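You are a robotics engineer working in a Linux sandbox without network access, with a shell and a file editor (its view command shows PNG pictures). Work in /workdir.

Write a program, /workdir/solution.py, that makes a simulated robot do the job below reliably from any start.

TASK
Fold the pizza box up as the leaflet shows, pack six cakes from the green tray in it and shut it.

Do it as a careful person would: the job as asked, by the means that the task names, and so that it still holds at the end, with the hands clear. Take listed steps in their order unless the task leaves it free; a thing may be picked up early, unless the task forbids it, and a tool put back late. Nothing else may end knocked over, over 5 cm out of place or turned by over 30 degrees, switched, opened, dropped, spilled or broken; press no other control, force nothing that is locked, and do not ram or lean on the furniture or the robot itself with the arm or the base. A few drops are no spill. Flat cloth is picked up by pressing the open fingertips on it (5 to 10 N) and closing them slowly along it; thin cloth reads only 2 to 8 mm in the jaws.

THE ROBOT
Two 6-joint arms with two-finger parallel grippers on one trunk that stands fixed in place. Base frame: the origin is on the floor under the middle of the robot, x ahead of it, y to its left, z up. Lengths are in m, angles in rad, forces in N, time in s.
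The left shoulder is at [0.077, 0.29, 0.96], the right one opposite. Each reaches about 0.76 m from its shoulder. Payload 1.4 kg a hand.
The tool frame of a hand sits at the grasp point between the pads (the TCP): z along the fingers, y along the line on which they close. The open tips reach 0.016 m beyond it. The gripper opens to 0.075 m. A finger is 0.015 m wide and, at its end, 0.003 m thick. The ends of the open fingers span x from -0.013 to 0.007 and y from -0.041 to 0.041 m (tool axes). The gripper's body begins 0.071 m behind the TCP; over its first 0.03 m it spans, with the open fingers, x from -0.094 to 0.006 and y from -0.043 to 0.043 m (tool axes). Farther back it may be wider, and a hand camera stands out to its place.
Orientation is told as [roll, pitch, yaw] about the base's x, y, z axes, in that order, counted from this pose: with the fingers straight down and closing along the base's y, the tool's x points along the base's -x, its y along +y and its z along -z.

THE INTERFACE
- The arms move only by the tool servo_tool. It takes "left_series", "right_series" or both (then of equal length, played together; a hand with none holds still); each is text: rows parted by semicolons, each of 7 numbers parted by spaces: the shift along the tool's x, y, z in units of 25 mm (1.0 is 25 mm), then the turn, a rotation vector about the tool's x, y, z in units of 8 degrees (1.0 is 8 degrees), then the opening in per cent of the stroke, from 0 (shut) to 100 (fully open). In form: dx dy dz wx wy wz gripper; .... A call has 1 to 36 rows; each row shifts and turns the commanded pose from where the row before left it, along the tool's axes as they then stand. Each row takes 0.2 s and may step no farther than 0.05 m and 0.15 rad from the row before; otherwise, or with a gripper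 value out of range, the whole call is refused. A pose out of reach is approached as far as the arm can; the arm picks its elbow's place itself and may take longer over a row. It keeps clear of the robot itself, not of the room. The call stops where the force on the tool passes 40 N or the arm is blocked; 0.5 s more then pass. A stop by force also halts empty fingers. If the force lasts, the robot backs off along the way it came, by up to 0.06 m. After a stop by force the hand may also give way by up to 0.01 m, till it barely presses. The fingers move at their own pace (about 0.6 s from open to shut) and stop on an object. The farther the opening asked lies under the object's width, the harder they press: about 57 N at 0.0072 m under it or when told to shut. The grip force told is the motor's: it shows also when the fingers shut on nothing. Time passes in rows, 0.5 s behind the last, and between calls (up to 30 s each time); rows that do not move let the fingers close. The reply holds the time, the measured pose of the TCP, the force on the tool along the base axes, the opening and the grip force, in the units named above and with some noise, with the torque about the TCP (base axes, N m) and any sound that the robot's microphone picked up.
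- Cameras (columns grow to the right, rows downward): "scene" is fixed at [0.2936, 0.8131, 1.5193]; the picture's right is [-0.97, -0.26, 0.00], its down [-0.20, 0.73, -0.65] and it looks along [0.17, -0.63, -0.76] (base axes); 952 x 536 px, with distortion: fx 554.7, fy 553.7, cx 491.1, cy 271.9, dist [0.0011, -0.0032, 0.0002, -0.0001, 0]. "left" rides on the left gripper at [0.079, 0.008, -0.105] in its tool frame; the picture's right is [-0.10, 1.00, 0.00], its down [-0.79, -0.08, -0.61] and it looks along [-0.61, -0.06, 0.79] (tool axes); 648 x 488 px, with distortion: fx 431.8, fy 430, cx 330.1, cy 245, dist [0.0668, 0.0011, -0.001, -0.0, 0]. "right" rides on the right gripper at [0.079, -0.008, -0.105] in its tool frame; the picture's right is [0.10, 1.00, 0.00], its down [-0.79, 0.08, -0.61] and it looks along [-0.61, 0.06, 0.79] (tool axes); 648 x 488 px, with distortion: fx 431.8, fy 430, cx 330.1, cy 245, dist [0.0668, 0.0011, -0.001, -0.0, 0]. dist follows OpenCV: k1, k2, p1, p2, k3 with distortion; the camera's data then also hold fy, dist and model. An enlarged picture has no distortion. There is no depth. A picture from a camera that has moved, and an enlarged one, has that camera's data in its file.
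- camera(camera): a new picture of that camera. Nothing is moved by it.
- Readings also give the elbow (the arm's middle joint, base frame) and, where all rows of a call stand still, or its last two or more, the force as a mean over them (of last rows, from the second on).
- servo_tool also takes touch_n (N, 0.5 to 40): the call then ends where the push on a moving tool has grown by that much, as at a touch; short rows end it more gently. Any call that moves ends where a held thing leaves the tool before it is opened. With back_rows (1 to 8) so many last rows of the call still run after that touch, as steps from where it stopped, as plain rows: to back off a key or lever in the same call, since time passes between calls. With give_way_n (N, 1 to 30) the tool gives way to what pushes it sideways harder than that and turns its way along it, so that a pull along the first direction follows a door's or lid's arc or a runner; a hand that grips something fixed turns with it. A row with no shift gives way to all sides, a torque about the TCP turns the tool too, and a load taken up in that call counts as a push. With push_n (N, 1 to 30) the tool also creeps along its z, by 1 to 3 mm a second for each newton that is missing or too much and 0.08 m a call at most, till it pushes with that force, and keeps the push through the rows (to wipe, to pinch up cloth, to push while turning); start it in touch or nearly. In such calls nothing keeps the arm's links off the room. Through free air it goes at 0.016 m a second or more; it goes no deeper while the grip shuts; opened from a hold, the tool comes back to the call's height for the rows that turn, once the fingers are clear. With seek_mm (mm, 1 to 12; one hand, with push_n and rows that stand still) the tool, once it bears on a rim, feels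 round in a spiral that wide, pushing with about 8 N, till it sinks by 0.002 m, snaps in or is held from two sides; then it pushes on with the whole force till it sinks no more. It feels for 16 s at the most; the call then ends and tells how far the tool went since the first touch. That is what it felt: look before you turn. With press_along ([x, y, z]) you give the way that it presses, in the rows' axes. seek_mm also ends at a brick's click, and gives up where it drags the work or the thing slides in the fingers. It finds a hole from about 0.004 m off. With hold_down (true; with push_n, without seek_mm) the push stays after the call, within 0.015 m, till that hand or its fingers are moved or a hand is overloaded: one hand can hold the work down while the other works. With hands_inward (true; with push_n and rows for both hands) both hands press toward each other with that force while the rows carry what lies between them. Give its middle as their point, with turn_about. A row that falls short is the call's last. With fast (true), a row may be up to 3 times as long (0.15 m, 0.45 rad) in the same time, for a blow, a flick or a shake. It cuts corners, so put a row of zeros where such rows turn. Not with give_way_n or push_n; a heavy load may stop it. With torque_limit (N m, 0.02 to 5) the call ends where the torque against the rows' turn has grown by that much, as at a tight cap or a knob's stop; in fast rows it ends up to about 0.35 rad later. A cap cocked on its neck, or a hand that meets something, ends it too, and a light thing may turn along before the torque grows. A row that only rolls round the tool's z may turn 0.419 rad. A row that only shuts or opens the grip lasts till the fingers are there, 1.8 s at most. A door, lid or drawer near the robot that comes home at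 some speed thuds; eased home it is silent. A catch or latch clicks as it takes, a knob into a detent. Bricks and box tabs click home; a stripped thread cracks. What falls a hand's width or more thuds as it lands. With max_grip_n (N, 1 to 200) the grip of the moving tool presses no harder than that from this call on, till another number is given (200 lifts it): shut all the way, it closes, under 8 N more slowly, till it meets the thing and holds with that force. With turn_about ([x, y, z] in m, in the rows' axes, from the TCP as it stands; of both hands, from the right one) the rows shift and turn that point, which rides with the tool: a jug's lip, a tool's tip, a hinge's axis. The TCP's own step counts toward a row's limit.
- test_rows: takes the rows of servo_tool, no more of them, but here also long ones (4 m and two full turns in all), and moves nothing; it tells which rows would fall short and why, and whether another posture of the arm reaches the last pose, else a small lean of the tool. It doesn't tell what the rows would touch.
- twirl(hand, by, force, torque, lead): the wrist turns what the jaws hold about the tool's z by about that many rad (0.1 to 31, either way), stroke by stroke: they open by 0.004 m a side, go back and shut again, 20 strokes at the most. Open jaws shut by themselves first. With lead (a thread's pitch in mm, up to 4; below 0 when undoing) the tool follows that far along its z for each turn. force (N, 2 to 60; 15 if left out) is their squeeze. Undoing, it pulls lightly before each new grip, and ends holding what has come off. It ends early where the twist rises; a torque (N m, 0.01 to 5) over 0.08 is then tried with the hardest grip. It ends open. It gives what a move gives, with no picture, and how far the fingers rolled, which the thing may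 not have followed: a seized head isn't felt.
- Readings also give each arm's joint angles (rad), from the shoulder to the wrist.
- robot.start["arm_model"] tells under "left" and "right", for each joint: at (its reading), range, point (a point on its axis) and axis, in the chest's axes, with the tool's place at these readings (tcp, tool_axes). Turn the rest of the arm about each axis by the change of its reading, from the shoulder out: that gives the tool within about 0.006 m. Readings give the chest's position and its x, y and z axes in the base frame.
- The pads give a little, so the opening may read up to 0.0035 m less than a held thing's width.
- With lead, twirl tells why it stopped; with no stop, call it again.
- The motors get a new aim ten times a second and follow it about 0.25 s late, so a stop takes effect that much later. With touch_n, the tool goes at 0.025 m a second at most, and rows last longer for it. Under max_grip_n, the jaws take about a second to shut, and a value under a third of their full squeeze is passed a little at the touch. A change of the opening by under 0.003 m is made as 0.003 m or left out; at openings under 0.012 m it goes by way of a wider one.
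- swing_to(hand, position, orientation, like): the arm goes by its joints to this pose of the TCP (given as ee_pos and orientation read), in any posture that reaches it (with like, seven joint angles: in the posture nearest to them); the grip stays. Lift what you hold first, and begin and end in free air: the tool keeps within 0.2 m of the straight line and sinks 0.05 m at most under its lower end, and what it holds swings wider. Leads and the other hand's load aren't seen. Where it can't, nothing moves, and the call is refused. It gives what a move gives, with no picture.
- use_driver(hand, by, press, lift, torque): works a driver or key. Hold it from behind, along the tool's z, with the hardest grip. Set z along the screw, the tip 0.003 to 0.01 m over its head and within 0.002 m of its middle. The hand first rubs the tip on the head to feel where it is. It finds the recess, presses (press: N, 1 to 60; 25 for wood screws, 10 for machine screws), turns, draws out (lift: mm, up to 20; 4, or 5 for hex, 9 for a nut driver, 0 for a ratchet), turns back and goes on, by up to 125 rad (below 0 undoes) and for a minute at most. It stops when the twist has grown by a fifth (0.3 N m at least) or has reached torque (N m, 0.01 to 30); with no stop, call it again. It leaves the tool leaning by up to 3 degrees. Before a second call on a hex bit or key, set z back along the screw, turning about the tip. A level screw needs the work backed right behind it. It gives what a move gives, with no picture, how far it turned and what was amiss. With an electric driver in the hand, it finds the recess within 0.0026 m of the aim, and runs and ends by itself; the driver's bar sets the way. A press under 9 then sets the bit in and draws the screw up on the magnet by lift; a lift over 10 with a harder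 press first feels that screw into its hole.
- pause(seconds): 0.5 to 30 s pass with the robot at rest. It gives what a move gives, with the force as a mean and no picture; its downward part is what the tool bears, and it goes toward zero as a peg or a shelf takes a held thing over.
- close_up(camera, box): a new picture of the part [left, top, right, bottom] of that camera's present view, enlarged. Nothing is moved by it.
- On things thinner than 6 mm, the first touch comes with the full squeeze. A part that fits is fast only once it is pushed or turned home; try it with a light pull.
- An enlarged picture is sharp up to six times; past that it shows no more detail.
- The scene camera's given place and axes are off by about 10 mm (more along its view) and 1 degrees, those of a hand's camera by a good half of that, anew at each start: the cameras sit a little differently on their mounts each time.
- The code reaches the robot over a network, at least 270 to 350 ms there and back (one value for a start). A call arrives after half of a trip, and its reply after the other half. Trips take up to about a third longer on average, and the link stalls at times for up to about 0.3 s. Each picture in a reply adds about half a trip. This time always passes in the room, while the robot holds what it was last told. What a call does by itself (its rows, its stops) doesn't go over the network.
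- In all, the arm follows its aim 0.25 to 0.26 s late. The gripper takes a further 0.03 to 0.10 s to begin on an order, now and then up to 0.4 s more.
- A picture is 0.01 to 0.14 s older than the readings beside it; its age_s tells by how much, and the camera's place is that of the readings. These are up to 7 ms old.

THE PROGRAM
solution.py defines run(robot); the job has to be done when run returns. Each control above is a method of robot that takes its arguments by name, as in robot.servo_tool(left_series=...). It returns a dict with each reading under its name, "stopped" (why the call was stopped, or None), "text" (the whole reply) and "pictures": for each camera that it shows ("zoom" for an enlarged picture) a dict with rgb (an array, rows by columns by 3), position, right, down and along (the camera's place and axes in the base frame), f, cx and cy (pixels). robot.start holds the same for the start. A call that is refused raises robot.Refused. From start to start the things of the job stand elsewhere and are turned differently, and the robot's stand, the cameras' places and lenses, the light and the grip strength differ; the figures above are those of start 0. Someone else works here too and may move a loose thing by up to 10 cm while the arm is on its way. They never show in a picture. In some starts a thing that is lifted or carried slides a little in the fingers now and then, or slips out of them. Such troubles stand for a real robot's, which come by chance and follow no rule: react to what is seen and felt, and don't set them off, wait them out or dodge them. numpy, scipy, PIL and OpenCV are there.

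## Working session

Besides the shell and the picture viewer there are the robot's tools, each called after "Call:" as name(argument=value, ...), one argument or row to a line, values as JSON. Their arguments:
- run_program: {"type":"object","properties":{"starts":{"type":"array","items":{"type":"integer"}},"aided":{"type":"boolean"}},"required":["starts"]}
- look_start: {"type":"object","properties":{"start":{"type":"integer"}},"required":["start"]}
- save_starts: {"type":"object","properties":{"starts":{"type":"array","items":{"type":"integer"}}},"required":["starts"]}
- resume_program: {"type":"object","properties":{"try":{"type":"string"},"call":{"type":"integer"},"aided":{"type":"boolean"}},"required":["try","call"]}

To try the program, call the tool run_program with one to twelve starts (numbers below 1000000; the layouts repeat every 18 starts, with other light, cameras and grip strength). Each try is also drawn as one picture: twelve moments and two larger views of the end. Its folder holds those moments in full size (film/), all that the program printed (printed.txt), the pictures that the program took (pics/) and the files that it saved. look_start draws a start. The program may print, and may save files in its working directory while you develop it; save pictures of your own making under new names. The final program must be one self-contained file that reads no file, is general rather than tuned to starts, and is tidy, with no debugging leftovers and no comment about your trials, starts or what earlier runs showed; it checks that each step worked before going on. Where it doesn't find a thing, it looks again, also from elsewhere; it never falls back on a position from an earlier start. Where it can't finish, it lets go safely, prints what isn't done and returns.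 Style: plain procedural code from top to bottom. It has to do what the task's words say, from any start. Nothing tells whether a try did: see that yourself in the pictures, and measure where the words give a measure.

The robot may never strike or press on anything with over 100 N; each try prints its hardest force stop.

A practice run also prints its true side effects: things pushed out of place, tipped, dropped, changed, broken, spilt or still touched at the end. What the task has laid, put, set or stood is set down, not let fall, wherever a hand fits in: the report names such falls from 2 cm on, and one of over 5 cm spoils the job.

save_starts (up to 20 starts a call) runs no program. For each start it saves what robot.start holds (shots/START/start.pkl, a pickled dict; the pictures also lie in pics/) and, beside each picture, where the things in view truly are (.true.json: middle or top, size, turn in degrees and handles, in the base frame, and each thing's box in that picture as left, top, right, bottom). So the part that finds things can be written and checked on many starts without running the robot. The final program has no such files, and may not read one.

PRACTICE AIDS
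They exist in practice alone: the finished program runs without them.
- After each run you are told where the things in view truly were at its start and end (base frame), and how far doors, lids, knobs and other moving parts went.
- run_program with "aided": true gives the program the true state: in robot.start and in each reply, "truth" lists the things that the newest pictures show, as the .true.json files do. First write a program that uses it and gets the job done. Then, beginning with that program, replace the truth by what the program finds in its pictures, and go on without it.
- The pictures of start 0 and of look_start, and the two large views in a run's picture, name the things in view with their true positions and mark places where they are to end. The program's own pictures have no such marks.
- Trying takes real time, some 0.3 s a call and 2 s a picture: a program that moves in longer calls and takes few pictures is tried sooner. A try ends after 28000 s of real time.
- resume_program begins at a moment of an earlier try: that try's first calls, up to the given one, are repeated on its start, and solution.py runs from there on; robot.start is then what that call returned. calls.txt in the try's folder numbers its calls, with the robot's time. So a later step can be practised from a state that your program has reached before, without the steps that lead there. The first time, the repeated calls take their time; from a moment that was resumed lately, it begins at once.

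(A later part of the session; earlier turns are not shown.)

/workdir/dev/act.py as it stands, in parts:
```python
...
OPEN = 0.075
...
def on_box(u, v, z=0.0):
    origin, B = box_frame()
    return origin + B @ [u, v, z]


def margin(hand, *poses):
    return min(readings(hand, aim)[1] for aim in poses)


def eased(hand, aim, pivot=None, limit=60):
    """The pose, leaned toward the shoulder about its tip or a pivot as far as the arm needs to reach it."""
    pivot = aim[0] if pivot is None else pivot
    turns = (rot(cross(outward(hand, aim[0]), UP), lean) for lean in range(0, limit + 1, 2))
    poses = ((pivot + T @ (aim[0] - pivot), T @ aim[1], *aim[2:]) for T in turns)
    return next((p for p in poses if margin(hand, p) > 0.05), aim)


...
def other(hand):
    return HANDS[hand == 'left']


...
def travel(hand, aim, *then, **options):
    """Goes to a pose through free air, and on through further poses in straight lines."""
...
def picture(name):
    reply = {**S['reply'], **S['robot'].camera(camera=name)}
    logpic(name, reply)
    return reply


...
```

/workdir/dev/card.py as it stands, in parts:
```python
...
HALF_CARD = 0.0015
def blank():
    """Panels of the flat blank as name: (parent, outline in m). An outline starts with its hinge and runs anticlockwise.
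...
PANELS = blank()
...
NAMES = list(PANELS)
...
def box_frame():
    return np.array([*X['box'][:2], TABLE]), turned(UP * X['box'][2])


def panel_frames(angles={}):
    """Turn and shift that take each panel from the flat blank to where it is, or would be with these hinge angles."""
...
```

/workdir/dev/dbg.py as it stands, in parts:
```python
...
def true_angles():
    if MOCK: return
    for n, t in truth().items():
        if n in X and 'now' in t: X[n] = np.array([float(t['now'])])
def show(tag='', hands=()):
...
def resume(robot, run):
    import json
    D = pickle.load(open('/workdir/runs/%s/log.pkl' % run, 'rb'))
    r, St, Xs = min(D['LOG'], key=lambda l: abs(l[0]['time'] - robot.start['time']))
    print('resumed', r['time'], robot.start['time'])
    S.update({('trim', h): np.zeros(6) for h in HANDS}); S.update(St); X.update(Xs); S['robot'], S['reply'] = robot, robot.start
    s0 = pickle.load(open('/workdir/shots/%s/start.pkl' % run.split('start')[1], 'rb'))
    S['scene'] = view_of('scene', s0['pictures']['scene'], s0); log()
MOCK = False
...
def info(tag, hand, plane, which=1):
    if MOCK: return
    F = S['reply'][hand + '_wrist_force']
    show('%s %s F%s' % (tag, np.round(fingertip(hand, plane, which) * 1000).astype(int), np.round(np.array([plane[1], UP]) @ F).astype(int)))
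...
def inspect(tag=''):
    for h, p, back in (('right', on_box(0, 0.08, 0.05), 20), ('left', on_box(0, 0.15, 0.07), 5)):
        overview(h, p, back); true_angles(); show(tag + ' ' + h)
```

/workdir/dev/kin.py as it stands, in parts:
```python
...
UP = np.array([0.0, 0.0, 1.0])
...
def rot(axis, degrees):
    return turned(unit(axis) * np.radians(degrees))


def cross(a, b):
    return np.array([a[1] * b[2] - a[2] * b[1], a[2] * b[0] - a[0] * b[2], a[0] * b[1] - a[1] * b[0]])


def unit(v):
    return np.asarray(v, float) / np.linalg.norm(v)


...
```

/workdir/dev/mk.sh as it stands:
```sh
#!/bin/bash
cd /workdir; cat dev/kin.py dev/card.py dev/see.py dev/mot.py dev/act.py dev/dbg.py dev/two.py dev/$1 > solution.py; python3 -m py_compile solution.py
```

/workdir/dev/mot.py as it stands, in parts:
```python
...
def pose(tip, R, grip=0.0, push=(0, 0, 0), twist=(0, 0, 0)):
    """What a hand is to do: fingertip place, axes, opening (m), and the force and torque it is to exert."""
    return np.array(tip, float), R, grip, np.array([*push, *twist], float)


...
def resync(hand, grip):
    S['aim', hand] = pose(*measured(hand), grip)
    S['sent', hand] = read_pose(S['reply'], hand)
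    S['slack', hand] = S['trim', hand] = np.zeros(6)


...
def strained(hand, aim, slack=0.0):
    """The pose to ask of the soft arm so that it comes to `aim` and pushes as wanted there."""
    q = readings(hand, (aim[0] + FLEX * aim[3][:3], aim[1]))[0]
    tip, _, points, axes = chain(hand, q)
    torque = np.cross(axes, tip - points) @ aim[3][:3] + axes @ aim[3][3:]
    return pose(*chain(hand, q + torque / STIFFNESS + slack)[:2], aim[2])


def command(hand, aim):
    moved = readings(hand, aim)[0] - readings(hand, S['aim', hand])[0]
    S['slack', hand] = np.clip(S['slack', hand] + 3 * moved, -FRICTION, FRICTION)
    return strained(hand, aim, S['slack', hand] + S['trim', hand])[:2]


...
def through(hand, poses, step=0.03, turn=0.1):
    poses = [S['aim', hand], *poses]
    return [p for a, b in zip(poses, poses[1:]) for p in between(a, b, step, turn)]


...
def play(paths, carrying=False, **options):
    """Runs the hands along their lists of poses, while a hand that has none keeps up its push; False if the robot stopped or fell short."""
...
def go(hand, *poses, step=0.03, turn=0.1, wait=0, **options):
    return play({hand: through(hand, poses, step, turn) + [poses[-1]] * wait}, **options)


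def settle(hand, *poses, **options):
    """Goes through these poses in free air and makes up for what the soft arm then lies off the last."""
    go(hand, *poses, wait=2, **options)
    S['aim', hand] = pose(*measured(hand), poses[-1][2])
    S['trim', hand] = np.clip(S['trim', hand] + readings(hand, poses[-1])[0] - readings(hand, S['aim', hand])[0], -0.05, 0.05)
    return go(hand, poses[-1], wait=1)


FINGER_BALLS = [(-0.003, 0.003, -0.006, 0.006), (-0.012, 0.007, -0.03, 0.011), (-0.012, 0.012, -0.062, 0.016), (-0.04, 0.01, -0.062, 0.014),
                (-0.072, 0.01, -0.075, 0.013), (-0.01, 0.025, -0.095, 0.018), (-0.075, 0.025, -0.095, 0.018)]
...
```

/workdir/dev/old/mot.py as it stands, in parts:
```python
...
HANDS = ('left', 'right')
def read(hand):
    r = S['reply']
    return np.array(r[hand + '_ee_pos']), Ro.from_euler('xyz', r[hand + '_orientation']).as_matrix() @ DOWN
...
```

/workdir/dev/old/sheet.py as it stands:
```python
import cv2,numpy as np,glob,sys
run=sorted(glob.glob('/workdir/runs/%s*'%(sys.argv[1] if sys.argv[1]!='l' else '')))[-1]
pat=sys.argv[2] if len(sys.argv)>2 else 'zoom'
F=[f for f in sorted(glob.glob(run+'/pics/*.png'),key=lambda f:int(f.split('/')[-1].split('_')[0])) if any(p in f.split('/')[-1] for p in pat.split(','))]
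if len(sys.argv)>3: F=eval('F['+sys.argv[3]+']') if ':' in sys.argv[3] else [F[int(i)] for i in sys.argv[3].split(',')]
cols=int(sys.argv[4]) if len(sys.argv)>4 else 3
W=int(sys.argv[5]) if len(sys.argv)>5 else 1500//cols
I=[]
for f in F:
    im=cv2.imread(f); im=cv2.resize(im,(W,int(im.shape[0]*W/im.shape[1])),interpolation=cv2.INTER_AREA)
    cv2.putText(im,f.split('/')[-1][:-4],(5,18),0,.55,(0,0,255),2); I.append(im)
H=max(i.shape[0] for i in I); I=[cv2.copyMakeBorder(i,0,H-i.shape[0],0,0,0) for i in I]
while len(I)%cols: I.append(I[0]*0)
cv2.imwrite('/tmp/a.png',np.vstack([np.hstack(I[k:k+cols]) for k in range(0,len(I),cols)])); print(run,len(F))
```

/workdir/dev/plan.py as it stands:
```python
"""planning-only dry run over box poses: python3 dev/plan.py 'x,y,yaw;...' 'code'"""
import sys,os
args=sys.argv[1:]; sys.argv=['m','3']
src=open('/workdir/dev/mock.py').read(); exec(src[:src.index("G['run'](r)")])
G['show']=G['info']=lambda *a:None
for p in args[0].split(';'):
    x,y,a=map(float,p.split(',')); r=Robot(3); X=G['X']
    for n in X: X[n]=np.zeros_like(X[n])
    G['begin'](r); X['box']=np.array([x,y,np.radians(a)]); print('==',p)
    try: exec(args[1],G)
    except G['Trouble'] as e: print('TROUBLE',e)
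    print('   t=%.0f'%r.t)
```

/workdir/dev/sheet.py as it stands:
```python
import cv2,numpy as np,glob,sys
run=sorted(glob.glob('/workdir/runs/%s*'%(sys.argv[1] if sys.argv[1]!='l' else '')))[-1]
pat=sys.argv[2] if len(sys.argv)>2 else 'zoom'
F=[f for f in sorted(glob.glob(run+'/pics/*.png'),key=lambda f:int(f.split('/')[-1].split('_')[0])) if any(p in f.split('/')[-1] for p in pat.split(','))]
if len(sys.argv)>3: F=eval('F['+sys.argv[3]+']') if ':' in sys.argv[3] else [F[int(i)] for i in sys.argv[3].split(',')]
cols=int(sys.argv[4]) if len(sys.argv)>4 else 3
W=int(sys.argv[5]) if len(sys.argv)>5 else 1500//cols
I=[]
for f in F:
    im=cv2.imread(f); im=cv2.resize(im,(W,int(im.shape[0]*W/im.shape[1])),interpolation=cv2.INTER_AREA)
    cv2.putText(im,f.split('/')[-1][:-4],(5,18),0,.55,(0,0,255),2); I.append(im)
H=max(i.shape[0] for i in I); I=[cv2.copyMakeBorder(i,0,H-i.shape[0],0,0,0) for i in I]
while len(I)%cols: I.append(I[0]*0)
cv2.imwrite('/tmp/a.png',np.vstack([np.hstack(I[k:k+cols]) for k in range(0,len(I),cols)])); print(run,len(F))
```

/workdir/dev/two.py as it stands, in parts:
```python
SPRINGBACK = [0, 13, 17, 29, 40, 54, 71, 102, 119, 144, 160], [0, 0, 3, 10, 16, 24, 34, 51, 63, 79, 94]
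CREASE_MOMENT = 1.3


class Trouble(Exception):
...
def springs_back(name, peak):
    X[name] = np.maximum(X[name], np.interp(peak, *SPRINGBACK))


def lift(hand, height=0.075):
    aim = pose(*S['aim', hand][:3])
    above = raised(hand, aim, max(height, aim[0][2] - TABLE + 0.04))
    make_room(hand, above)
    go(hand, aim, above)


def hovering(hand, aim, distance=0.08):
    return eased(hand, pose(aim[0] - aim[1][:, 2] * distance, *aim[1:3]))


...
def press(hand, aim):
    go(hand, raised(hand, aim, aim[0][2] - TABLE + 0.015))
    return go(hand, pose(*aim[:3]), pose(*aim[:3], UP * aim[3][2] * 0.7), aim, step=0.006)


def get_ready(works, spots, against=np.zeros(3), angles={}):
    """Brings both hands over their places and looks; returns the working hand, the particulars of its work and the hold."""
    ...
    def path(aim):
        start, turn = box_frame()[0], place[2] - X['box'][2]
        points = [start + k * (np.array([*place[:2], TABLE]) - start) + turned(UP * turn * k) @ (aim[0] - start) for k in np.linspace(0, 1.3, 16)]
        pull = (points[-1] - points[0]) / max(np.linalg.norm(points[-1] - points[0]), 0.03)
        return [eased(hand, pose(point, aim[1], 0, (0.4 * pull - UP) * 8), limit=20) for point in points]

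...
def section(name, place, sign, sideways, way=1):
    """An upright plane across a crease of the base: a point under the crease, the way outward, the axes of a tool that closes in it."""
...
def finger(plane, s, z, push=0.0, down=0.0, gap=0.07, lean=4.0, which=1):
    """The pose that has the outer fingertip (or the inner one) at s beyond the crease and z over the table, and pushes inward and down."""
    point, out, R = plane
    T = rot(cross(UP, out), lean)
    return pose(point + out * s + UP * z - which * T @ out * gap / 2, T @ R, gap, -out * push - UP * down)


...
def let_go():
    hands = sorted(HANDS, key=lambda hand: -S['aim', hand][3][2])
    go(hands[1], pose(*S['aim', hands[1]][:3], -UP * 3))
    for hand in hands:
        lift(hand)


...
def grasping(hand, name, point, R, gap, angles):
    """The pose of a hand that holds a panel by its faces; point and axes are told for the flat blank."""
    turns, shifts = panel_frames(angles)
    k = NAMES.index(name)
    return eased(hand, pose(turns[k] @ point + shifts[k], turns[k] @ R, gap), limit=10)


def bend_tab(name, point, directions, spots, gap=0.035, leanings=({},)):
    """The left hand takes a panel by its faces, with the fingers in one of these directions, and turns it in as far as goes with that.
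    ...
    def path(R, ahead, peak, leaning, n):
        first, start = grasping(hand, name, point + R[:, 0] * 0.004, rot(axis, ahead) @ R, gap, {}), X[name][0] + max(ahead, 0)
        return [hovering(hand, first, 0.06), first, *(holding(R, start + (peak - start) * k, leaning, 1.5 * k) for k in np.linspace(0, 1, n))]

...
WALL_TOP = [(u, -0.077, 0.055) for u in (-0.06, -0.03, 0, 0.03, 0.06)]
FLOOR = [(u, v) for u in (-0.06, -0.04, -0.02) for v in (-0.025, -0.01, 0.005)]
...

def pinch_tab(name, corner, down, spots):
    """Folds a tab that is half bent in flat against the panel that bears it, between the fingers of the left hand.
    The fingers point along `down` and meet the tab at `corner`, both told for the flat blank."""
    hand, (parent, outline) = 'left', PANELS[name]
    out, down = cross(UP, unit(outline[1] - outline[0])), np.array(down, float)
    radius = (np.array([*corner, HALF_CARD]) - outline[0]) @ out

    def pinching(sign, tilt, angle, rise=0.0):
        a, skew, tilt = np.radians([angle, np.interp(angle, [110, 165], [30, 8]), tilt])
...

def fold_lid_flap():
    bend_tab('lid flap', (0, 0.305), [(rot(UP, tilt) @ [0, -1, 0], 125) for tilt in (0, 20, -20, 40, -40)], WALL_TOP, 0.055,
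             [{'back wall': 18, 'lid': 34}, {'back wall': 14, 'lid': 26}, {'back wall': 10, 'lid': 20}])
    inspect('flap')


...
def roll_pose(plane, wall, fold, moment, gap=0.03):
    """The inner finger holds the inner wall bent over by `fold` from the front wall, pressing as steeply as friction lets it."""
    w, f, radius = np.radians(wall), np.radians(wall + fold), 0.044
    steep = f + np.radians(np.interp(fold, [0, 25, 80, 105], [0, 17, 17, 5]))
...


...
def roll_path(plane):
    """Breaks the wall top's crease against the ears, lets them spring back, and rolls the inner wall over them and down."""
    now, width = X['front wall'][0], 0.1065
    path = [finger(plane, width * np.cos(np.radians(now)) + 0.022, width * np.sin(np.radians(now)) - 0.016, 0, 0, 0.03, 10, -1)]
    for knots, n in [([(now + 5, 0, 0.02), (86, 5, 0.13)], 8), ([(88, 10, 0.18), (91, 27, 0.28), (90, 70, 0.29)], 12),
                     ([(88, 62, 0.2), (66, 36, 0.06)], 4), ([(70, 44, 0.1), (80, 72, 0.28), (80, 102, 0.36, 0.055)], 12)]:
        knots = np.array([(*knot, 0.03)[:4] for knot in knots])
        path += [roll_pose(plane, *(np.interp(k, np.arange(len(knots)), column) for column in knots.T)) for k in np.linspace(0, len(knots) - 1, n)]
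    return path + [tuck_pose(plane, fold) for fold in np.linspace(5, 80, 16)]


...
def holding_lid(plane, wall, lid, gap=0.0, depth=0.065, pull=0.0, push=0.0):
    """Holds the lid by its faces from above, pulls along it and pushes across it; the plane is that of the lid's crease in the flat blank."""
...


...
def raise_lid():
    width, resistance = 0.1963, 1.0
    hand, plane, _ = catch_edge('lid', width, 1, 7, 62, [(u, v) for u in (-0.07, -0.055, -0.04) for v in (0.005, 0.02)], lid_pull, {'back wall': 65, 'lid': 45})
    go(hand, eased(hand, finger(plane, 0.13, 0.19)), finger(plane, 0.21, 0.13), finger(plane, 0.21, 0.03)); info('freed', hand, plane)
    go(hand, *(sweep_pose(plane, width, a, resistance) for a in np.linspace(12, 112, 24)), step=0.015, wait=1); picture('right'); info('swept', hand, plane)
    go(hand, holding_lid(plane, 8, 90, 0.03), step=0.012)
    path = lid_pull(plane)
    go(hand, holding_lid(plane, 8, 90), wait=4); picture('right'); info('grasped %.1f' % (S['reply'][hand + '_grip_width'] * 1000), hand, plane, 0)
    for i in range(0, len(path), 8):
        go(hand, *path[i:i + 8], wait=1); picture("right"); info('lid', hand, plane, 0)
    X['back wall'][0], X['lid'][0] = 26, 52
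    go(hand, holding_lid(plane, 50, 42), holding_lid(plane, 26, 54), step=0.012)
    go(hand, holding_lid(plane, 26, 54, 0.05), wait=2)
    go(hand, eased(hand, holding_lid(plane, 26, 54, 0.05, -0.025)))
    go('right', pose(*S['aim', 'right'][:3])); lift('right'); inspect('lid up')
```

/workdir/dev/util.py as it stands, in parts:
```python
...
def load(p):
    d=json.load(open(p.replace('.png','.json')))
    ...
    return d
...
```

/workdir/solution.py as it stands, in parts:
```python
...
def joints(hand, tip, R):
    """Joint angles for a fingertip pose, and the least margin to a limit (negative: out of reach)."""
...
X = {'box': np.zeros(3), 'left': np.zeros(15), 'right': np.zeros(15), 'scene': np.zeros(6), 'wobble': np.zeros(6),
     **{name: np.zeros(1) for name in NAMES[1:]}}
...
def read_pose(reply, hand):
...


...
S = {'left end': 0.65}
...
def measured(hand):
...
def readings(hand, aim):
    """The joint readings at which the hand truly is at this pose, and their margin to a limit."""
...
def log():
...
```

View /tmp/a.png

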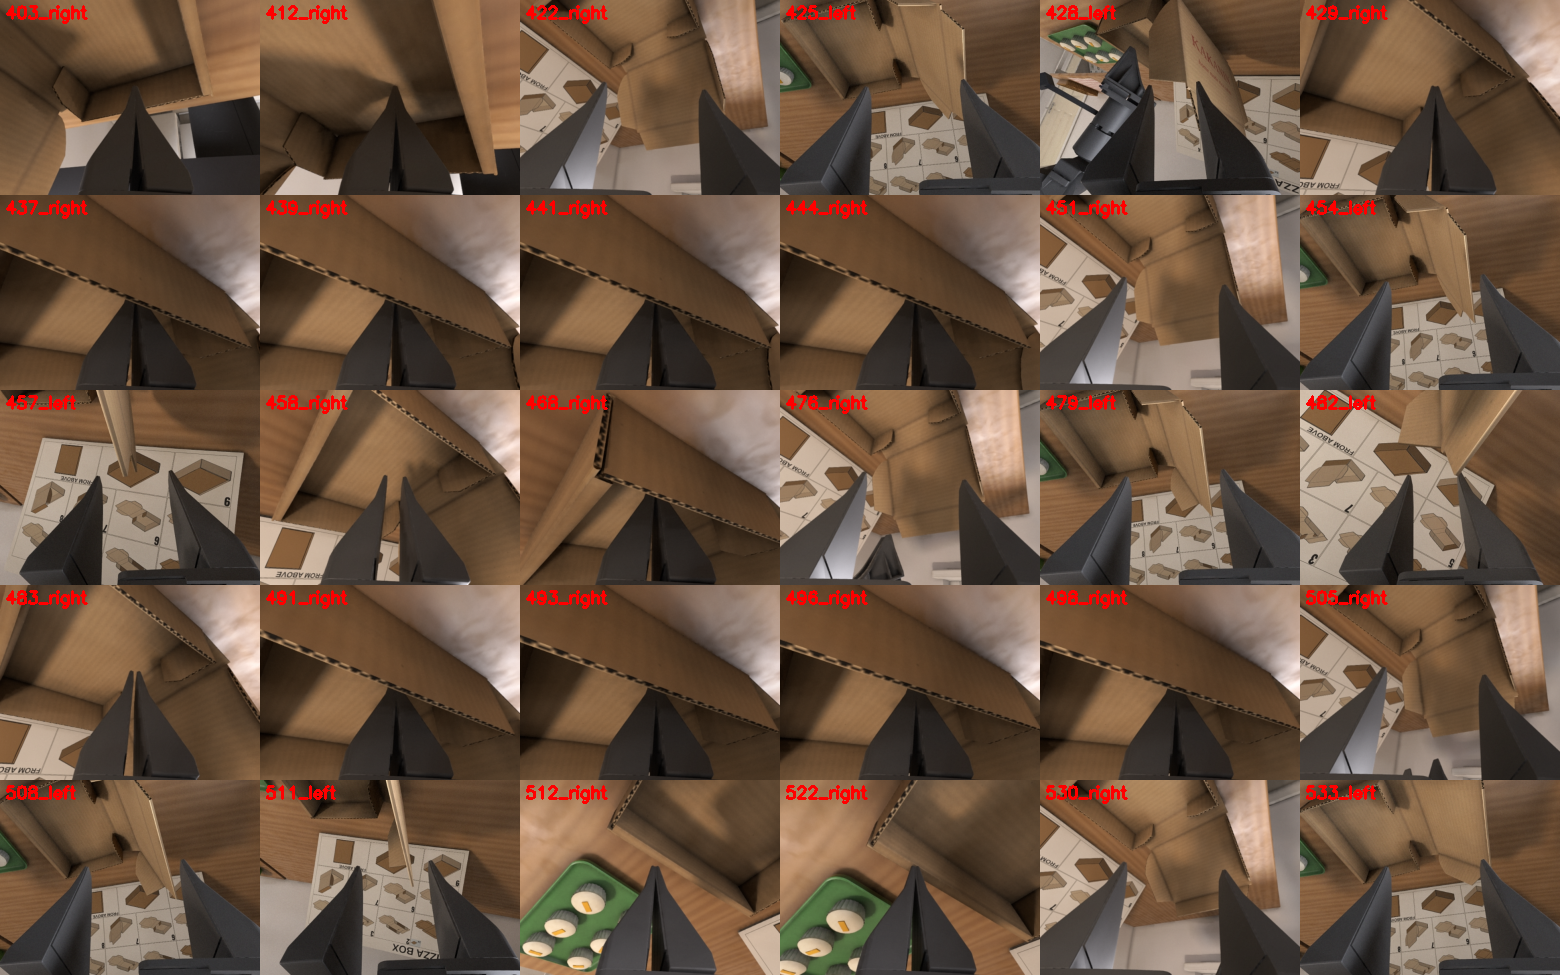

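```bash
cd /workdir && cat > /tmp/l2.py <<'E'
import sys,pickle,glob
exec(open('/workdir/solution.py').read())
run=sorted(glob.glob('/workdir/runs/%s*'%sys.argv[1]))[-1]; D=pickle.load(open(run+'/log.pkl','rb')); h=sys.argv[2]
T=list(map(float,sys.argv[3:]))
for r,St,Xs in D['LOG']:
    if any(a<=r['time']<=b for a,b in zip(T[::2],T[1::2])):
        S.update(St); X.update(Xs); S['reply']=r
        qa=readings(h,S['aim',h])[0]; qm=joints(h,*read_pose(r,h))[0]; qs=joints(h,*S['sent',h])[0]
        print(round(r['time']),np.round((measured(h)[0]-S['aim',h][0])*1000).astype(int),'q',np.round(qa[:4],2),'err',np.round((qm-qa)*1000).astype(int),'cmd',np.round((qs-qa)*1000).astype(int)[:5])
E
python3 /tmp/l2.py 063 left 968 982 920 934 870 879
```

```text
870 [ 1 -1 -5] q [ 0.46 -0.19  2.24  0.97] err [-17 -20  30 -41  13  -4] cmd [ -4 -15  11 -12  -9]
873 [ 0 -2 -5] q [ 0.46 -0.19  2.24  0.97] err [-17 -20  31 -42  13  -4] cmd [ -4 -15  11 -12  -9]
875 [ 1  0 -3] q [ 0.41 -0.2   2.37  0.79] err [-11 -16  23 -36  11  -1] cmd [ -4 -15  11 -12   9]
876 [-1 -1 -4] q [ 0.41 -0.2   2.37  0.79] err [-1 18  2 -2  0 -2] cmd [ 15  31 -34  48 -20]
878 [-1 -1 -3] q [ 0.35 -0.17  2.47  0.62] err [ 2 23 -3  2 -4  8] cmd [  8  31 -12  24  -2]
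923 [-1 -5 -6] q [0.13 0.92 0.64 1.43] err [-17 -45 103 -75  17   0] cmd [ -4  15  11 -12   9]
924 [ 4 -4 -3] q [0.1  1.01 0.59 1.42] err [-13 -33  71 -67  14   0] cmd [ -4  15 -11 -12   9]
926 [-5 -2 -4] q [0.1  1.01 0.59 1.42] err [ -3 -12  40 -12   0  -1] cmd [ 17  48 -61  62 -23]
927 [-2  1 -4] q [0.08 1.07 0.59 1.39] err [ 2  1 15 -4  0  6] cmd [ 10  48 -51  38  -5]
933 [-1 -2 -9] q [0.08 1.07 0.59 1.39] err [-4 21 -4 -2  1 -9] cmd [ 10  48 -51  38  -5]
970 [-5 -5 -6] q [0.13 0.9  0.67 1.39] err [-14 -46 103 -58  16   1] cmd [-4 15 11 12  9]
973 [-5 -4 -6] q [0.13 0.9  0.67 1.39] err [-14 -45 102 -58  17   0] cmd [-4 15 11 12  9]
976 [-5 -4 -6] q [0.13 0.9  0.67 1.39] err [-14 -44 101 -57  16   1] cmd [-4 15 11 12  9]
978 [-3 -1 -3] q [0.11 0.98 0.63 1.41] err [ -8 -46  94 -59  14   7] cmd [ -4  15 -11  12   9]
979 [ -5  -1 -10] q [0.11 0.98 0.63 1.41] err [-3  8 25 -3  5 -5] cmd [ 11  61 -61  62 -23]
981 [ -5  -1 -17] q [0.09 1.02 0.68 1.36] err [-4 30 12 -2  9 -5] cmd [  4  61 -39  38  -5]
```

```bash
cd /workdir && python3 - <<'E'
s=open('dev/mot.py').read()
s=s.replace("    S['slack', hand] = S['trim', hand] = np.zeros(6)\n","    S['slack', hand], S['trim', hand] = np.zeros(6), np.zeros(3)\n")
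s=s.replace("return strained(hand, aim, S['slack', hand] + S['trim', hand])[:2]","return strained(hand, (aim[0] + S['trim', hand], *aim[1:]), S['slack', hand])[:2]")
a=s.index('def settle('); b=s.index('FINGER_BALLS =')
s=s[:a]+'''def settle(hand, *poses, **options):
    """Goes through these poses in free air and from then on makes up for what the soft arm lies off the last."""
    go(hand, *poses, wait=2, **options)
    S['trim', hand] = np.clip(S['trim', hand] + poses[-1][0] - measured(hand)[0], -0.015, 0.015)


'''+s[b:]
open('dev/mot.py','w').write(s)
s=open('dev/act.py').read()
s=s.replace("S['trim', hand] = np.zeros(6)","S['trim', hand] = np.zeros(3)")
open('dev/act.py','w').write(s)
s=open('dev/dbg.py').read()
s=s.replace("S.update({('trim', h): np.zeros(6) for h in HANDS}); S.update(St); X.update(Xs);","S.update({('trim', h): np.zeros(3) for h in HANDS}); S.update({k: v for k, v in St.items() if k[0] != 'trim' or len(v) == 3}); X.update(Xs);")
open('dev/dbg.py','w').write(s)

s=open('dev/two.py').read()
a=s.index('def pinch_tab('); b=s.index('def fold_lid_flap(')
s=s[:a]+'''def along_knots(knots, n):
    return [[np.interp(k, np.arange(len(knots)), column) for column in zip(*knots)] for k in np.linspace(0, len(knots) - 1, n)]


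def pinch_tab(name, level, down, knots, spots):
    """Folds a tab that is half bent in flat against the panel that bears it, between the fingers of the left hand.
    They point along `down` and meet the card at `level`, both told for the flat blank. A knot tells for the finger on the tab
    and for the one behind the panel how far it is in from the crease and up from the panel (mm), and the hand's push."""
    hand, (parent, outline) = 'left', PANELS[name]
    inward, down = cross(unit(outline[1] - outline[0]), UP), np.array(down, float)
    corner = outline[0] * [1, 1, 0] + down * (-level - outline[0] @ down)

    def pinching(sign, tilt, knot, rise=0.0):
        front, back = (corner - down * rise + (inward * i + UP * h) / 1000 for i, h in (knot[:2], knot[2:4]))
        lead = cross(down, unit(front - back))
        lead, tilt = lead * np.sign(lead @ inward), np.radians(tilt)
        z, x = down * np.cos(tilt) + lead * np.sin(tilt), sign * (lead * np.cos(tilt) - down * np.sin(tilt))
        R = np.array([x, cross(z, x), z]).T
        aim = grasping(hand, parent, (front + back) / 2 - R @ [0.006 if sign > 0 else -0.02, 0, -0.008], R, np.linalg.norm(front - back), {})
        return pose(*aim[:3], panel_frames()[0][NAMES.index(parent)] @ inward * knot[4])

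    works = [(hand, -0.001 * abs(how[1] - (0 if how[0] > 0 else 38)), [pinching(*how, knots[0], 0.06), *(pinching(*how, knot) for knot in knots)], how)
             for how in [(1, tilt) for tilt in (-12, -6, 0, 12, 24)] + [(-1, tilt) for tilt in (24, 31, 38)]]
    hand, how, stance = get_ready(works, spots)
    press(other(hand), stance)
    settle(hand, pinching(*how, knots[0], 0.03))
    go(hand, pinching(*how, knots[0]), step=0.01, wait=1); show('beside', [hand])
    for a, b in zip(knots, knots[1:]):
        go(hand, *(pinching(*how, knot) for knot in along_knots([a, b], 5)[1:]), wait=1); picture('right'); show('pinch', [hand])
    springs_back(name, 168)
    tip, R, gap, _ = S['aim', hand]
    go(hand, pose(tip + panel_frames()[0][NAMES.index(parent)][:, 2] * 0.022, R, OPEN), step=0.006, wait=1)
    go(hand, hovering(hand, S['aim', hand], 0.09 if parent == 'lid' else 0.04))
    let_go()


def square_ear(where):
    knots = [(-28, 28, -8, -8, 0), (0, 33, 24, -8, 0.5), (16, 32, 34, 0, 2), (30, 23, 39, 0, 1.5), (35, 10, 36, 0, 0.5)]
    pinch_tab(where + ' back ear', 0.143, (-1 if where == 'far' else 1, 0, 0), knots, WALL_TOP)


def fold_wing(where):
    u, name = 1 if where == 'far' else -1, where + ' wing'
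    grips = [(rot(UP, -u * tilt) @ [0, -1, 0], peak) for tilt, peak in ((27, 140), (6, 140), (0, 140), (-6, 135), (20, 125), (0, 125), (0, 110), (-6, 110))]
    bend_tab(name, (u * 0.126, 0.25), grips, FLOOR, 0.055, [{}, {'lid': X['lid'][0] + 22}, {'lid': X['lid'][0] - 15}])
    inspect(name)
    edge = -43 * np.cos(np.radians(X[name][0]))
    knots = [(edge + 1, 53, edge + 36, -10, 0), (edge + 4, 45, edge + 36, 0, 0.3), (9, 46, 27, 0, 1), (20, 43, 28, 0, 1), (28, 37, 30, 0, 1), (31, 11, 31, 0, 0.5)]
    pinch_tab(name, 0.257, (0, -1, 0), knots, FLOOR)
    inspect(name)


'''+s[b:]
s=s.replace("[{'back wall': 18, 'lid': 34}, {'back wall': 14, 'lid': 26}, {'back wall': 10, 'lid': 20}])","[{'lid': slope - X['back wall'][0]} for slope in (55, 45, 35)])")
s=s.replace("""        knots = np.array([(*knot, 0.03)[:4] for knot in knots])
        path += [roll_pose(plane, *(np.interp(k, np.arange(len(knots)), column) for column in knots.T)) for k in np.linspace(0, len(knots) - 1, n)]
""","""        path += [roll_pose(plane, *knot) for knot in along_knots([(*knot, 0.03)[:4] for knot in knots], n)]
""")
a=s.index("    for i in range(0, len(path), 8):\n        go(hand, *path[i:i + 8], wait=1); picture(\"right\"); info('lid'")
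s=s[:a]+'''    go(hand, *path, wait=1); picture("right"); info('lid', hand, plane, 0)
    X['back wall'][0], X['lid'][0] = 27, 53
    go(hand, holding_lid(plane, 50, 42), holding_lid(plane, 27, 54), step=0.012)
    go(hand, holding_lid(plane, 27, 54, 0.05), wait=2)
    go(hand, eased(hand, holding_lid(plane, 27, 54, 0.05, -0.025)))
    plane = max(wall_planes(), key=lambda option: option[0])[1]
    travel(hand, straddle(plane, 27, 0, 68, 0.13))
    settle(hand, straddle(plane, 27, 0, 68, 0.08))
    for knots in ([(27, 0.5)], [(36, 1.5), (45, 2.5), (55, 4)], [(65, 5.5), (75, 6), (82, 7)], [(90, 8)]):
        go(hand, *(straddle(plane, wall, force, 68) for wall, force in knots), step=0.008, wait=1); picture('right'); info('push', hand, plane)
    X['back wall'][0], X['lid'][0] = 45, 40
    go(hand, straddle(plane, 68, 3, 68), straddle(plane, 45, 0, 68), straddle(plane, 45, 0, 68, 0.13), step=0.012)
    go('right', pose(*S['aim', 'right'][:3])); lift('right'); inspect('lid up')


def wall_planes():
    """Planes across the back wall's crease in which the left hand can lie nearly level behind it, each with its merit."""
    for place, sign, sideways in itertools.product((-0.03, 0, 0.03), (-1, 1), range(-30, 31, 6)):
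        _, out, R = section('back wall', place, sign, sideways)
        plane = on_box(place, 0.0815), out, R
        poses = [straddle(plane, 45, 0, 77, 0.13), straddle(plane, 45, 0), straddle(plane, 90, 8), straddle(plane, 90, 6, 17)]
        yield min(margin('left', *poses), 0.2) - 0.002 * abs(sideways) - abs(place), plane


def straddle(plane, wall, force, lean=77, radius=0.045):
    """The open hand pushes the back wall with its lower finger, while its upper one is over the lid; beyond the wall's edge it stays level."""
    (w, steep), beyond = np.radians([wall, min(wall + 15, 98)]), max(0, radius - 0.045)
    radius -= beyond
    return finger(plane, radius * np.cos(w) + 0.002 * np.sin(w) + beyond, HALF_CARD + radius * np.sin(w) - HALF_CARD * np.cos(w) + 0.3 * beyond,
                  force * np.sin(steep), -force * np.cos(steep), OPEN, lean)


def on_flap(R, slope, flap, force, radius=0.028):
    """The shut fingers push on the back of the lid's flap, bent in by this angle, while the lid slopes up by that one."""
    turns, shifts = panel_frames({'back wall': 89, 'lid': 91 - slope, 'lid flap': flap})
    k = NAMES.index('lid flap')
    return pose(turns[k] @ [0, 0.2858 + radius, -0.002] + shifts[k], R, 0, box_frame()[1][:, 1] * force)


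def shut_lid():
    """The left hand pushes the back wall upright and the lid half down, where its wings lock behind the back ears;
    the right one backs the box meanwhile, then tucks the flap in and presses the lid home."""
    back = max(wall_planes(), key=lambda option: option[0])[1]
    fronts = [section('front wall', 0, sign, sideways) for sign in (-1, 1) for sideways in range(-24, 25, 6)]
    front = max(fronts, key=lambda plane: min(margin('right', finger(plane, 0, 0.03, 0, 0, 0, 38), finger(plane, 0.03, 0.12, 0, 0, 0, 38)), 0.25) - 0.2 * abs(plane[2][2, 0]))

    def backing(force, s=0.002, z=0.03):
        return finger(front, s, z, force, 0.25 * force, 0, 38)

    travel('right', backing(0, 0.03, 0.1))
    settle('right', backing(0, 0.012))
    now = X['back wall'][0]
    travel('left', straddle(back, now, 0, 77, 0.13))
    settle('left', straddle(back, now, 0, 77, 0.08))
    play({'left': through('left', [straddle(back, now, 0)], 0.006), 'right': through('right', [backing(0)], 0.006)}); picture('scene'); info('touch', 'left', back)
    for knots in ([(now, 0, 77), (70, 4.5, 77)], [(70, 4.5, 77), (90, 8, 77)], [(90, 8, 77), (90, 8, 55)], [(90, 8, 55), (90, 7, 30)], [(90, 7, 30), (90, 1.5, 30)]):
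        knots = along_knots(knots, 8) + knots[-1:]
        play({'left': [straddle(back, *knot) for knot in knots], 'right': [backing(max(knot[1] - 1, 0)) for knot in knots]}); picture('scene'); picture('right'); info('shut', 'left', back)
    R = S['aim', 'right'][1]
    go('right', backing(0, 0.045, 0.04), backing(0, 0.045, 0.1), step=0.015)
    settle('right', on_flap(R, 25, 15, 0)); picture('right'); show('over', HANDS)
    for knots in ([(25, 15, 0), (25, 55, 0.3), (25, 80, 2.5)], [(25, 80, 2.5), (21, 112, 5.5)], [(21, 112, 5.5), (11, 106, 5.5)]):
        knots = along_knots(knots, 8) + knots[-1:]
        play({'right': [on_flap(R, *knot) for knot in knots], 'left': [straddle(back, 90, 1 + knot[2], knot[0] + 7) for knot in knots]}); picture('scene'); picture('right'); show('flap', HANDS)
    play({'right': [backing(force, s, 0.061) for force, s in along_knots([(5, -0.012), (0, 0.015)], 6)], 'left': [straddle(back, 90, force, 17) for force in np.linspace(6, 1, 6)]}); picture('right'); show('in', HANDS)
    go('right', backing(0, 0.012, 0.11), backing(0, -0.035, 0.11), backing(0, -0.035, 0.08), step=0.02)
    go('right', finger(front, -0.035, 0.055, 0, 6, 0, 38), step=0.006, wait=2); picture('right'); show('home', HANDS)
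    go('left', straddle(back, 90, 0, 17, 0.06))
    let_go()
    X['back wall'][0] = X['lid'][0] = X['lid flap'][0] = 90
    inspect('shut')
'''
open('dev/two.py','w').write(s)
E
cat > dev/e28.py <<'E'


def run(robot):
    resume(robot, '063_start3'); true_angles(); S['plans'] = True; S['left end'] = 0.186 + 0.49
    raise_lid()
    fold_wing('near'); fold_wing('far'); fold_lid_flap()
    if MOCK: X['lid'][0] = 10; shut_lid()
E
awk '$2>712 && $2<722' runs/063_start3/calls.txt
```

```text
309 716.2 s servo_tool
310 719.4 s servo_tool
311 719.8 s camera
```

```bash
cd /workdir && sh dev/mk.sh e28.py && time python3 dev/mock.py 3 310 | grep -v '^[-\[]' | uniq
```

```text
resumed 719.4 719.4
plan left [-0.045, -1.0, -30.0, 1.0] m0.61 | hold [-40  20] lean31 m0.59 apart61 card9 F-14
CARD left 5 4 6
CARD left -12 2 4
CARD left -17 0 4
CARD left -15 0 2
CARD left -6 0 12
plan left [36.0, 140.0, 0.0, 2.0, 1.0] m0.09 | hold [-60 -10] lean21 m0.35 apart71 card18 F-18
CARD left -8 16 22
CARD left -8 2 10
plan left [-1.0, 38.0] m0.48 | hold [-60 -25] lean15 m0.51 apart80 card19 F-18
CARD left 3 3 5
CARD left 4 0 5
CARD left 5 0 5
CARD left 5 3 5
plan left [0.0, 140.0, 2.0, 1.0, -1.0] m0.06 | hold [-40 -25] lean31 m0.80 apart90 card8 F-16
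  tight route right -6
plan left [1.0, -6.0] m0.10 | hold [-60 -25] lean15 m0.51 apart104 card19 F-18
CARD left 6 3 5
plan left [0.0, 125.0, 1.0, 2.0, -1.0] m0.28 | hold [-60 -77] lean15 m0.49 apart77 card18 F-18
CARD left -25 15 22
CARD left -23 1 10
CARD left -5 1 4
CARD left -17 3 7
CARD left -18 1 9
CARD left -20 2 9
CARD left -28 5 9
CARD left -33 2 9
CARD left -2 0 9
CARD left -2 0 7
CARD left -2 0 4
CARD left -5 0 9
CLOSE 15 at 7/9 ['left', 'right'] ['<module>', 'run', 'shut_lid']
CARD left -5 0 9
CLOSE 10 at 7/9 ['left', 'right'] ['<module>', 'run', 'shut_lid']
CARD left 2 0 9
CLOSE 16 at 0/6 ['left', 'right'] ['<module>', 'run', 'shut_lid']
mock: time 1142 calls 147 pics 54
real	0m16.969s
user	0m16.953s
sys	0m0.120s
```

```bash
cd /workdir && python3 - <<'E'
s=open('dev/two.py').read()
s=s.replace('''def straddle(plane, wall, force, lean=77, radius=0.045):''','''def straddle(plane, wall, force, lean=77, radius=0.045, roll=-35):''')
s=s.replace('''    return finger(plane, radius * np.cos(w) + 0.002 * np.sin(w) + beyond, HALF_CARD + radius * np.sin(w) - HALF_CARD * np.cos(w) + 0.3 * beyond,
                  force * np.sin(steep), -force * np.cos(steep), OPEN, lean)
''','''    s, z = radius * np.cos(w) + 0.002 * np.sin(w) + beyond, HALF_CARD + radius * np.sin(w) - HALF_CARD * np.cos(w) + 0.3 * beyond
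    tip, R, *rest = finger(plane, s, z, force * np.sin(steep), -force * np.cos(steep), OPEN, lean)
    lower, T = plane[0] + plane[1] * s + UP * z, rot(R[:, 2], np.interp(lean, [32, 60], [ROLL, 0]))
    return lower + T @ (tip - lower), T @ R, *rest
''').replace(", roll=-35):","):").replace("CREASE_MOMENT = 1.3\n","CREASE_MOMENT = 1.3\nROLL = -35\n")
open('dev/two.py','w').write(s)
E
for r in -35 35; do sed -i "s/^ROLL = .*/ROLL = $r/" dev/two.py; sh dev/mk.sh e28.py; python3 dev/plan.py '0.425,0.11,0' "
for n in NAMES[1:]: X[n][0]=90
X['back wall'][0]=45; X['lid'][0]=20; X['lid flap'][0]=52
park('left'); shut_lid()" | grep -v CARD; done
```

```text
== 0.425,0.11,0
   t=83
== 0.425,0.11,0
   t=83
```

Call:
resume_program(
  try="063_start3",
  call=310,
  aided=true,
)

```text
start 3: the program ran to its end; ended at 1089 s after 172 calls; force stops 0; side effects: none; picture: runs/064_start3/film.png
truly, at the start (base frame, m): pizza box middle [0.435, 0.186, 0.741], turned 6.0 degrees; cake middle [0.452, -0.251, 0.758], turned -1.0 degrees; pizza box inside top [0.435, 0.188, 0.743], turned 6.0 degrees; cake middle [0.454, -0.173, 0.758], turned -1.0 degrees; cake middle [0.376, -0.093, 0.758], turned -1.0 degrees; cake middle [0.374, -0.171, 0.758], turned -1.0 degrees; cake middle [0.372, -0.249, 0.758], turned -1.0 degrees; cake middle [0.456, -0.095, 0.758], turned -1.0 degrees; green tray middle [0.414, -0.172, 0.747], turned -1.0 degrees; pizza box left front ear middle [0.32, 0.066, 0.741], turned to -0.0 degrees (shut 90.0, open 0.0); pizza box left side middle [0.308, 0.173, 0.741], turned to 0.0 degrees (shut 90.0, open 0.0); pizza box front wall middle [0.446, 0.08, 0.741], turned to -0.0 degrees (shut 90.0, open 0.0); pizza box wall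 top middle [0.449, 0.051, 0.741], turned to -0.0 degrees (shut 90.0, open 0.0); pizza box left back ear middle [0.297, 0.279, 0.741], turned to 0.0 degrees (shut 90.0, open 0.0); pizza box inner wall middle [0.452, 0.023, 0.741], turned to -0.0 degrees (shut 90.0, open 0.0); pizza box back wall middle [0.424, 0.293, 0.741], turned to -0.0 degrees (shut 90.0, open 0.0)
truly, at the end (base frame, m): pizza box middle [0.428, 0.119, 0.741], turned 3.0 degrees; cake middle [0.452, -0.251, 0.758], turned -1.0 degrees; pizza box inside top [0.428, 0.121, 0.743], turned 3.0 degrees; cake middle [0.454, -0.173, 0.758], turned -1.0 degrees; cake middle [0.376, -0.093, 0.758], turned -1.0 degrees; cake middle [0.374, -0.171, 0.758], turned -1.0 degrees; cake middle [0.372, -0.249, 0.758], turned -1.0 degrees; cake middle [0.456, -0.095, 0.758], turned -1.0 degrees; pizza box lid flap middle [0.417, 0.339, 0.894], turned to 54.7 degrees (shut 90.0, open 0.0); pizza box left lid wing middle [0.317, 0.28, 0.829], turned to 72.7 degrees (shut 90.0, open 0.0); pizza box lid middle [0.419, 0.297, 0.814], turned to 37.2 degrees (shut 90.0, open 0.0); green tray middle [0.414, -0.172, 0.747], turned -1.0 degrees; pizza box right lid wing middle [0.524, 0.29, 0.828], turned to 69.1 degrees (shut 90.0, open 0.0); pizza box left back ear middle [0.352, 0.193, 0.766], turned to 91.6 degrees (shut 90.0, open 0.0); pizza box back wall middle [0.423, 0.225, 0.748], turned to 14.4 degrees (shut 90.0, open 0.0); pizza box left side middle [0.327, 0.114, 0.767], turned to 91.3 degrees (shut 90.0, open 0.0)
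truly, parts that move: pizza box left front ear turns from 90 (shut) to 0 (open) degrees: -0 at the start, -0 to 89.6 on the way, 89.6 at the end; pizza box left side turns from 90 (shut) to 0 (open) degrees: 0 at the start, 0 to 91.5 on the way, 91.3 at the end; pizza box front wall turns from 90 (shut) to 0 (open) degrees: -0 at the start, -0 to 90.5 on the way, 89.4 at the end; pizza box wall top turns from 90 (shut) to 0 (open) degrees: -0 at the start, -0 to 89.2 on the way, 89.1 at the end; pizza box left back ear turns from 90 (shut) to 0 (open) degrees: 0 at the start, 0 to 168.3 on the way, 91.6 at the end; pizza box inner wall turns from 90 (shut) to 0 (open) degrees: -0 at the start, -0 to 92.8 on the way, 90.1 at the end; pizza box back wall turns from 90 (shut) to 0 (open) degrees: -0 at the start, -1.2 to 90.5 on the way, 14.4 at the end; pizza box lid turns from 90 (shut) to 0 (open) degrees: 0.9 at the start, -0.1 to 103.6 on the way, 37.2 at the end
 right t=799 box 427,116,2/0 L=58 BW=46
lid up left t=808 
plan left [36.0, 140.0, 1.0, 2.0, 1.0] m0.18 | hold [-40 -25] lean33 m0.27 apart70 card7 F-18
look [-5.4 -3.9 -0.3] [0.73 0.37] t=822 NFE=90
grip t=834 L=61 | [-118   73  148] d[-1 -3 -2] r[1 0 0] F[0 0 0] g31
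peak t=839 box 426,117,4/0 NW=135 LF=-1 L=40 | [-84 104 155] d[-5 -1 -1] r[ 1  1 -1] F[-3  0 -2] g3
near wing right t=861 NW=73 L=42
near wing left t=869 BW=43
plan left [-1.0, 38.0] m0.46 | hold [-60 -25] lean15 m0.50 apart79 card19 F-18
look [-2.8 -5.  -0.4] [0.46 0.53] t=878 
beside t=888  | [-100  113  143] d[1 1 0] r[ 1  0 -1] F[1 1 0] g72
pinch t=889 NW=76 LF=2 L=46 | [-97 112 145] d[2 0 2] r[ 1 -1 -1] F[-2  0  0] g53
pinch t=892 NW=73 L=58 | [-83 111 148] d[7 2 4] r[ 1 -1 -1] F[-1  1 -1] g49
pinch t=894  | [-76 109 150] d[8 0 6] r[ 1 -2 -1] F[-2  1  0] g43
pinch t=897  | [-72 111 148] d[7 1 5] r[ 1 -2 -1] F[-1  2 -1] g37
pinch t=899  | [-72 124 148] d[5 1 5] r[ 1 -1  0] F[ 2 -1  0] g13
near wing right t=916 LF=-1
near wing left t=924 BW=45 FS=89
plan left [12.0, 135.0, 3.0, 0.0, -1.0] m0.06 | hold [-20 -25] lean28 m0.88 apart93 card17 F-13
look [-2.8 -5.2 -0.5] [0.38 0.68] t=934 FFE=90
grip t=945  | [122  86 152] d[ 1 -1  1] r[ 1 -1  0] F[-4  3 -1] g32
peak t=950 box 427,117,3/0 FW=129 LF=-13 L=52 BW=47 | [ 87  81 151] d[6 6 3] r[ 2 -2  1] F[3 0 1] g4
far wing right t=971 box 427,118,3/0 LF=-1 L=51 FW=69 BW=45
far wing left t=979 
plan left [1.0, 0.0] m0.05 | hold [-60 -10] lean33 m0.27 apart82 card15 F-18
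look [-4.9 -4.9 -0.3] [0.13 0.53] t=989 
beside t=998  | [101  90 156] d[1 1 4] r[ 1 -1 -1] F[-1  0  1] g70
pinch t=1000 L=55 BW=40 | [ 97  90 150] d[-1  1 -1] r[ 2  0 -2] F[ 3 -1  0] g58
pinch t=1002 FW=85 | [ 89  87 151] d[4 1 0] r[ 1 -1 -2] F[ 4 -1  2] g51
  >> stopped in row 5 (left hand): the held thing left the tool; the commanded pose is now the measured one
pinch t=1007 box 427,119,3/0 FW=69 BW=42 | [ 71  88 152] d[-8  1  1] r[1 2 0] F[2 1 1] g45
pinch t=1010  | [ 64  91 149] d[-10   2  -2] r[0 2 0] F[0 1 0] g38
pinch t=1012  | [ 67 102 156] d[-5  0  3] r[0 1 0] F[-6  2 -1] g13
far wing right t=1028 
far wing left t=1036 
plan left [0.0, 125.0, 1.0, 2.0, -1.0] m0.28 | hold [-60 -77] lean0 m0.40 apart46 card21 F-18
look [-1.3 -6.8  0. ] [0.51 0.44] t=1046 
grip t=1060 WT=89 IW=90 L=57 | [ -3  99 204] d[ 1 -1  0] r[0 1 0] F[-1 -1  2] g3
peak t=1066 LF=112 L=36 | [ -7 226 125] d[-4 -3 -3] r[-2  1  0] F[-2  1  0] g3
flap right t=1082 box 428,119,3/0 LF=55 BW=14
flap left t=1088
```

```bash
cd /workdir && head -16 runs/064_start3/printed.txt; python3 dev/sheet.py 064 right,left ':' 8 200; grep -c . runs/064_start3/calls.txt
```

```text
resumed 719.4 719.4
plan left [-0.045, -1.0, -30.0, 1.0] m0.61 | hold [-40  20] lean31 m0.59 apart61 card9 F-14
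look [-6.5 -3.4 -0.3] [0.45 0.64] t=729 box 427,112,2/0 NS=92 NBE=92 WT=87 IW=92 FW=90 FBE=93
table [208   1] F[-2 13] t=738 box 427,113,2/0 
edge [196   0] F[5 5] t=741 
carried [ 84 166] F[2 0] t=746 LF=3 BW=11
freed [212  27] F[0 1] t=749 LF=1 BW=0 L=11
swept [-69 164] F[ 2 -1] t=755 BW=10 L=104
grasped 3.5 [-16 128] F[-1  1] t=762 box 427,114,2/0 L=94 BW=4
lid [-83 163] F[ 4 -4] t=766 L=44 BW=69
push [42 24] F[1 0] t=782 box 427,115,2/0 BW=44 L=71
push [25 41] F[ 2 -2] t=785 L=61 BW=59
push [ 8 43] F[ 5 -1] t=787 BW=84 L=37
push [ 4 42] F[7 0] t=789 BW=90 L=30
lid up right t=799 box 427,116,2/0 L=58 BW=46
lid up left t=808 
/workdir/runs/064_start3 44
482
```

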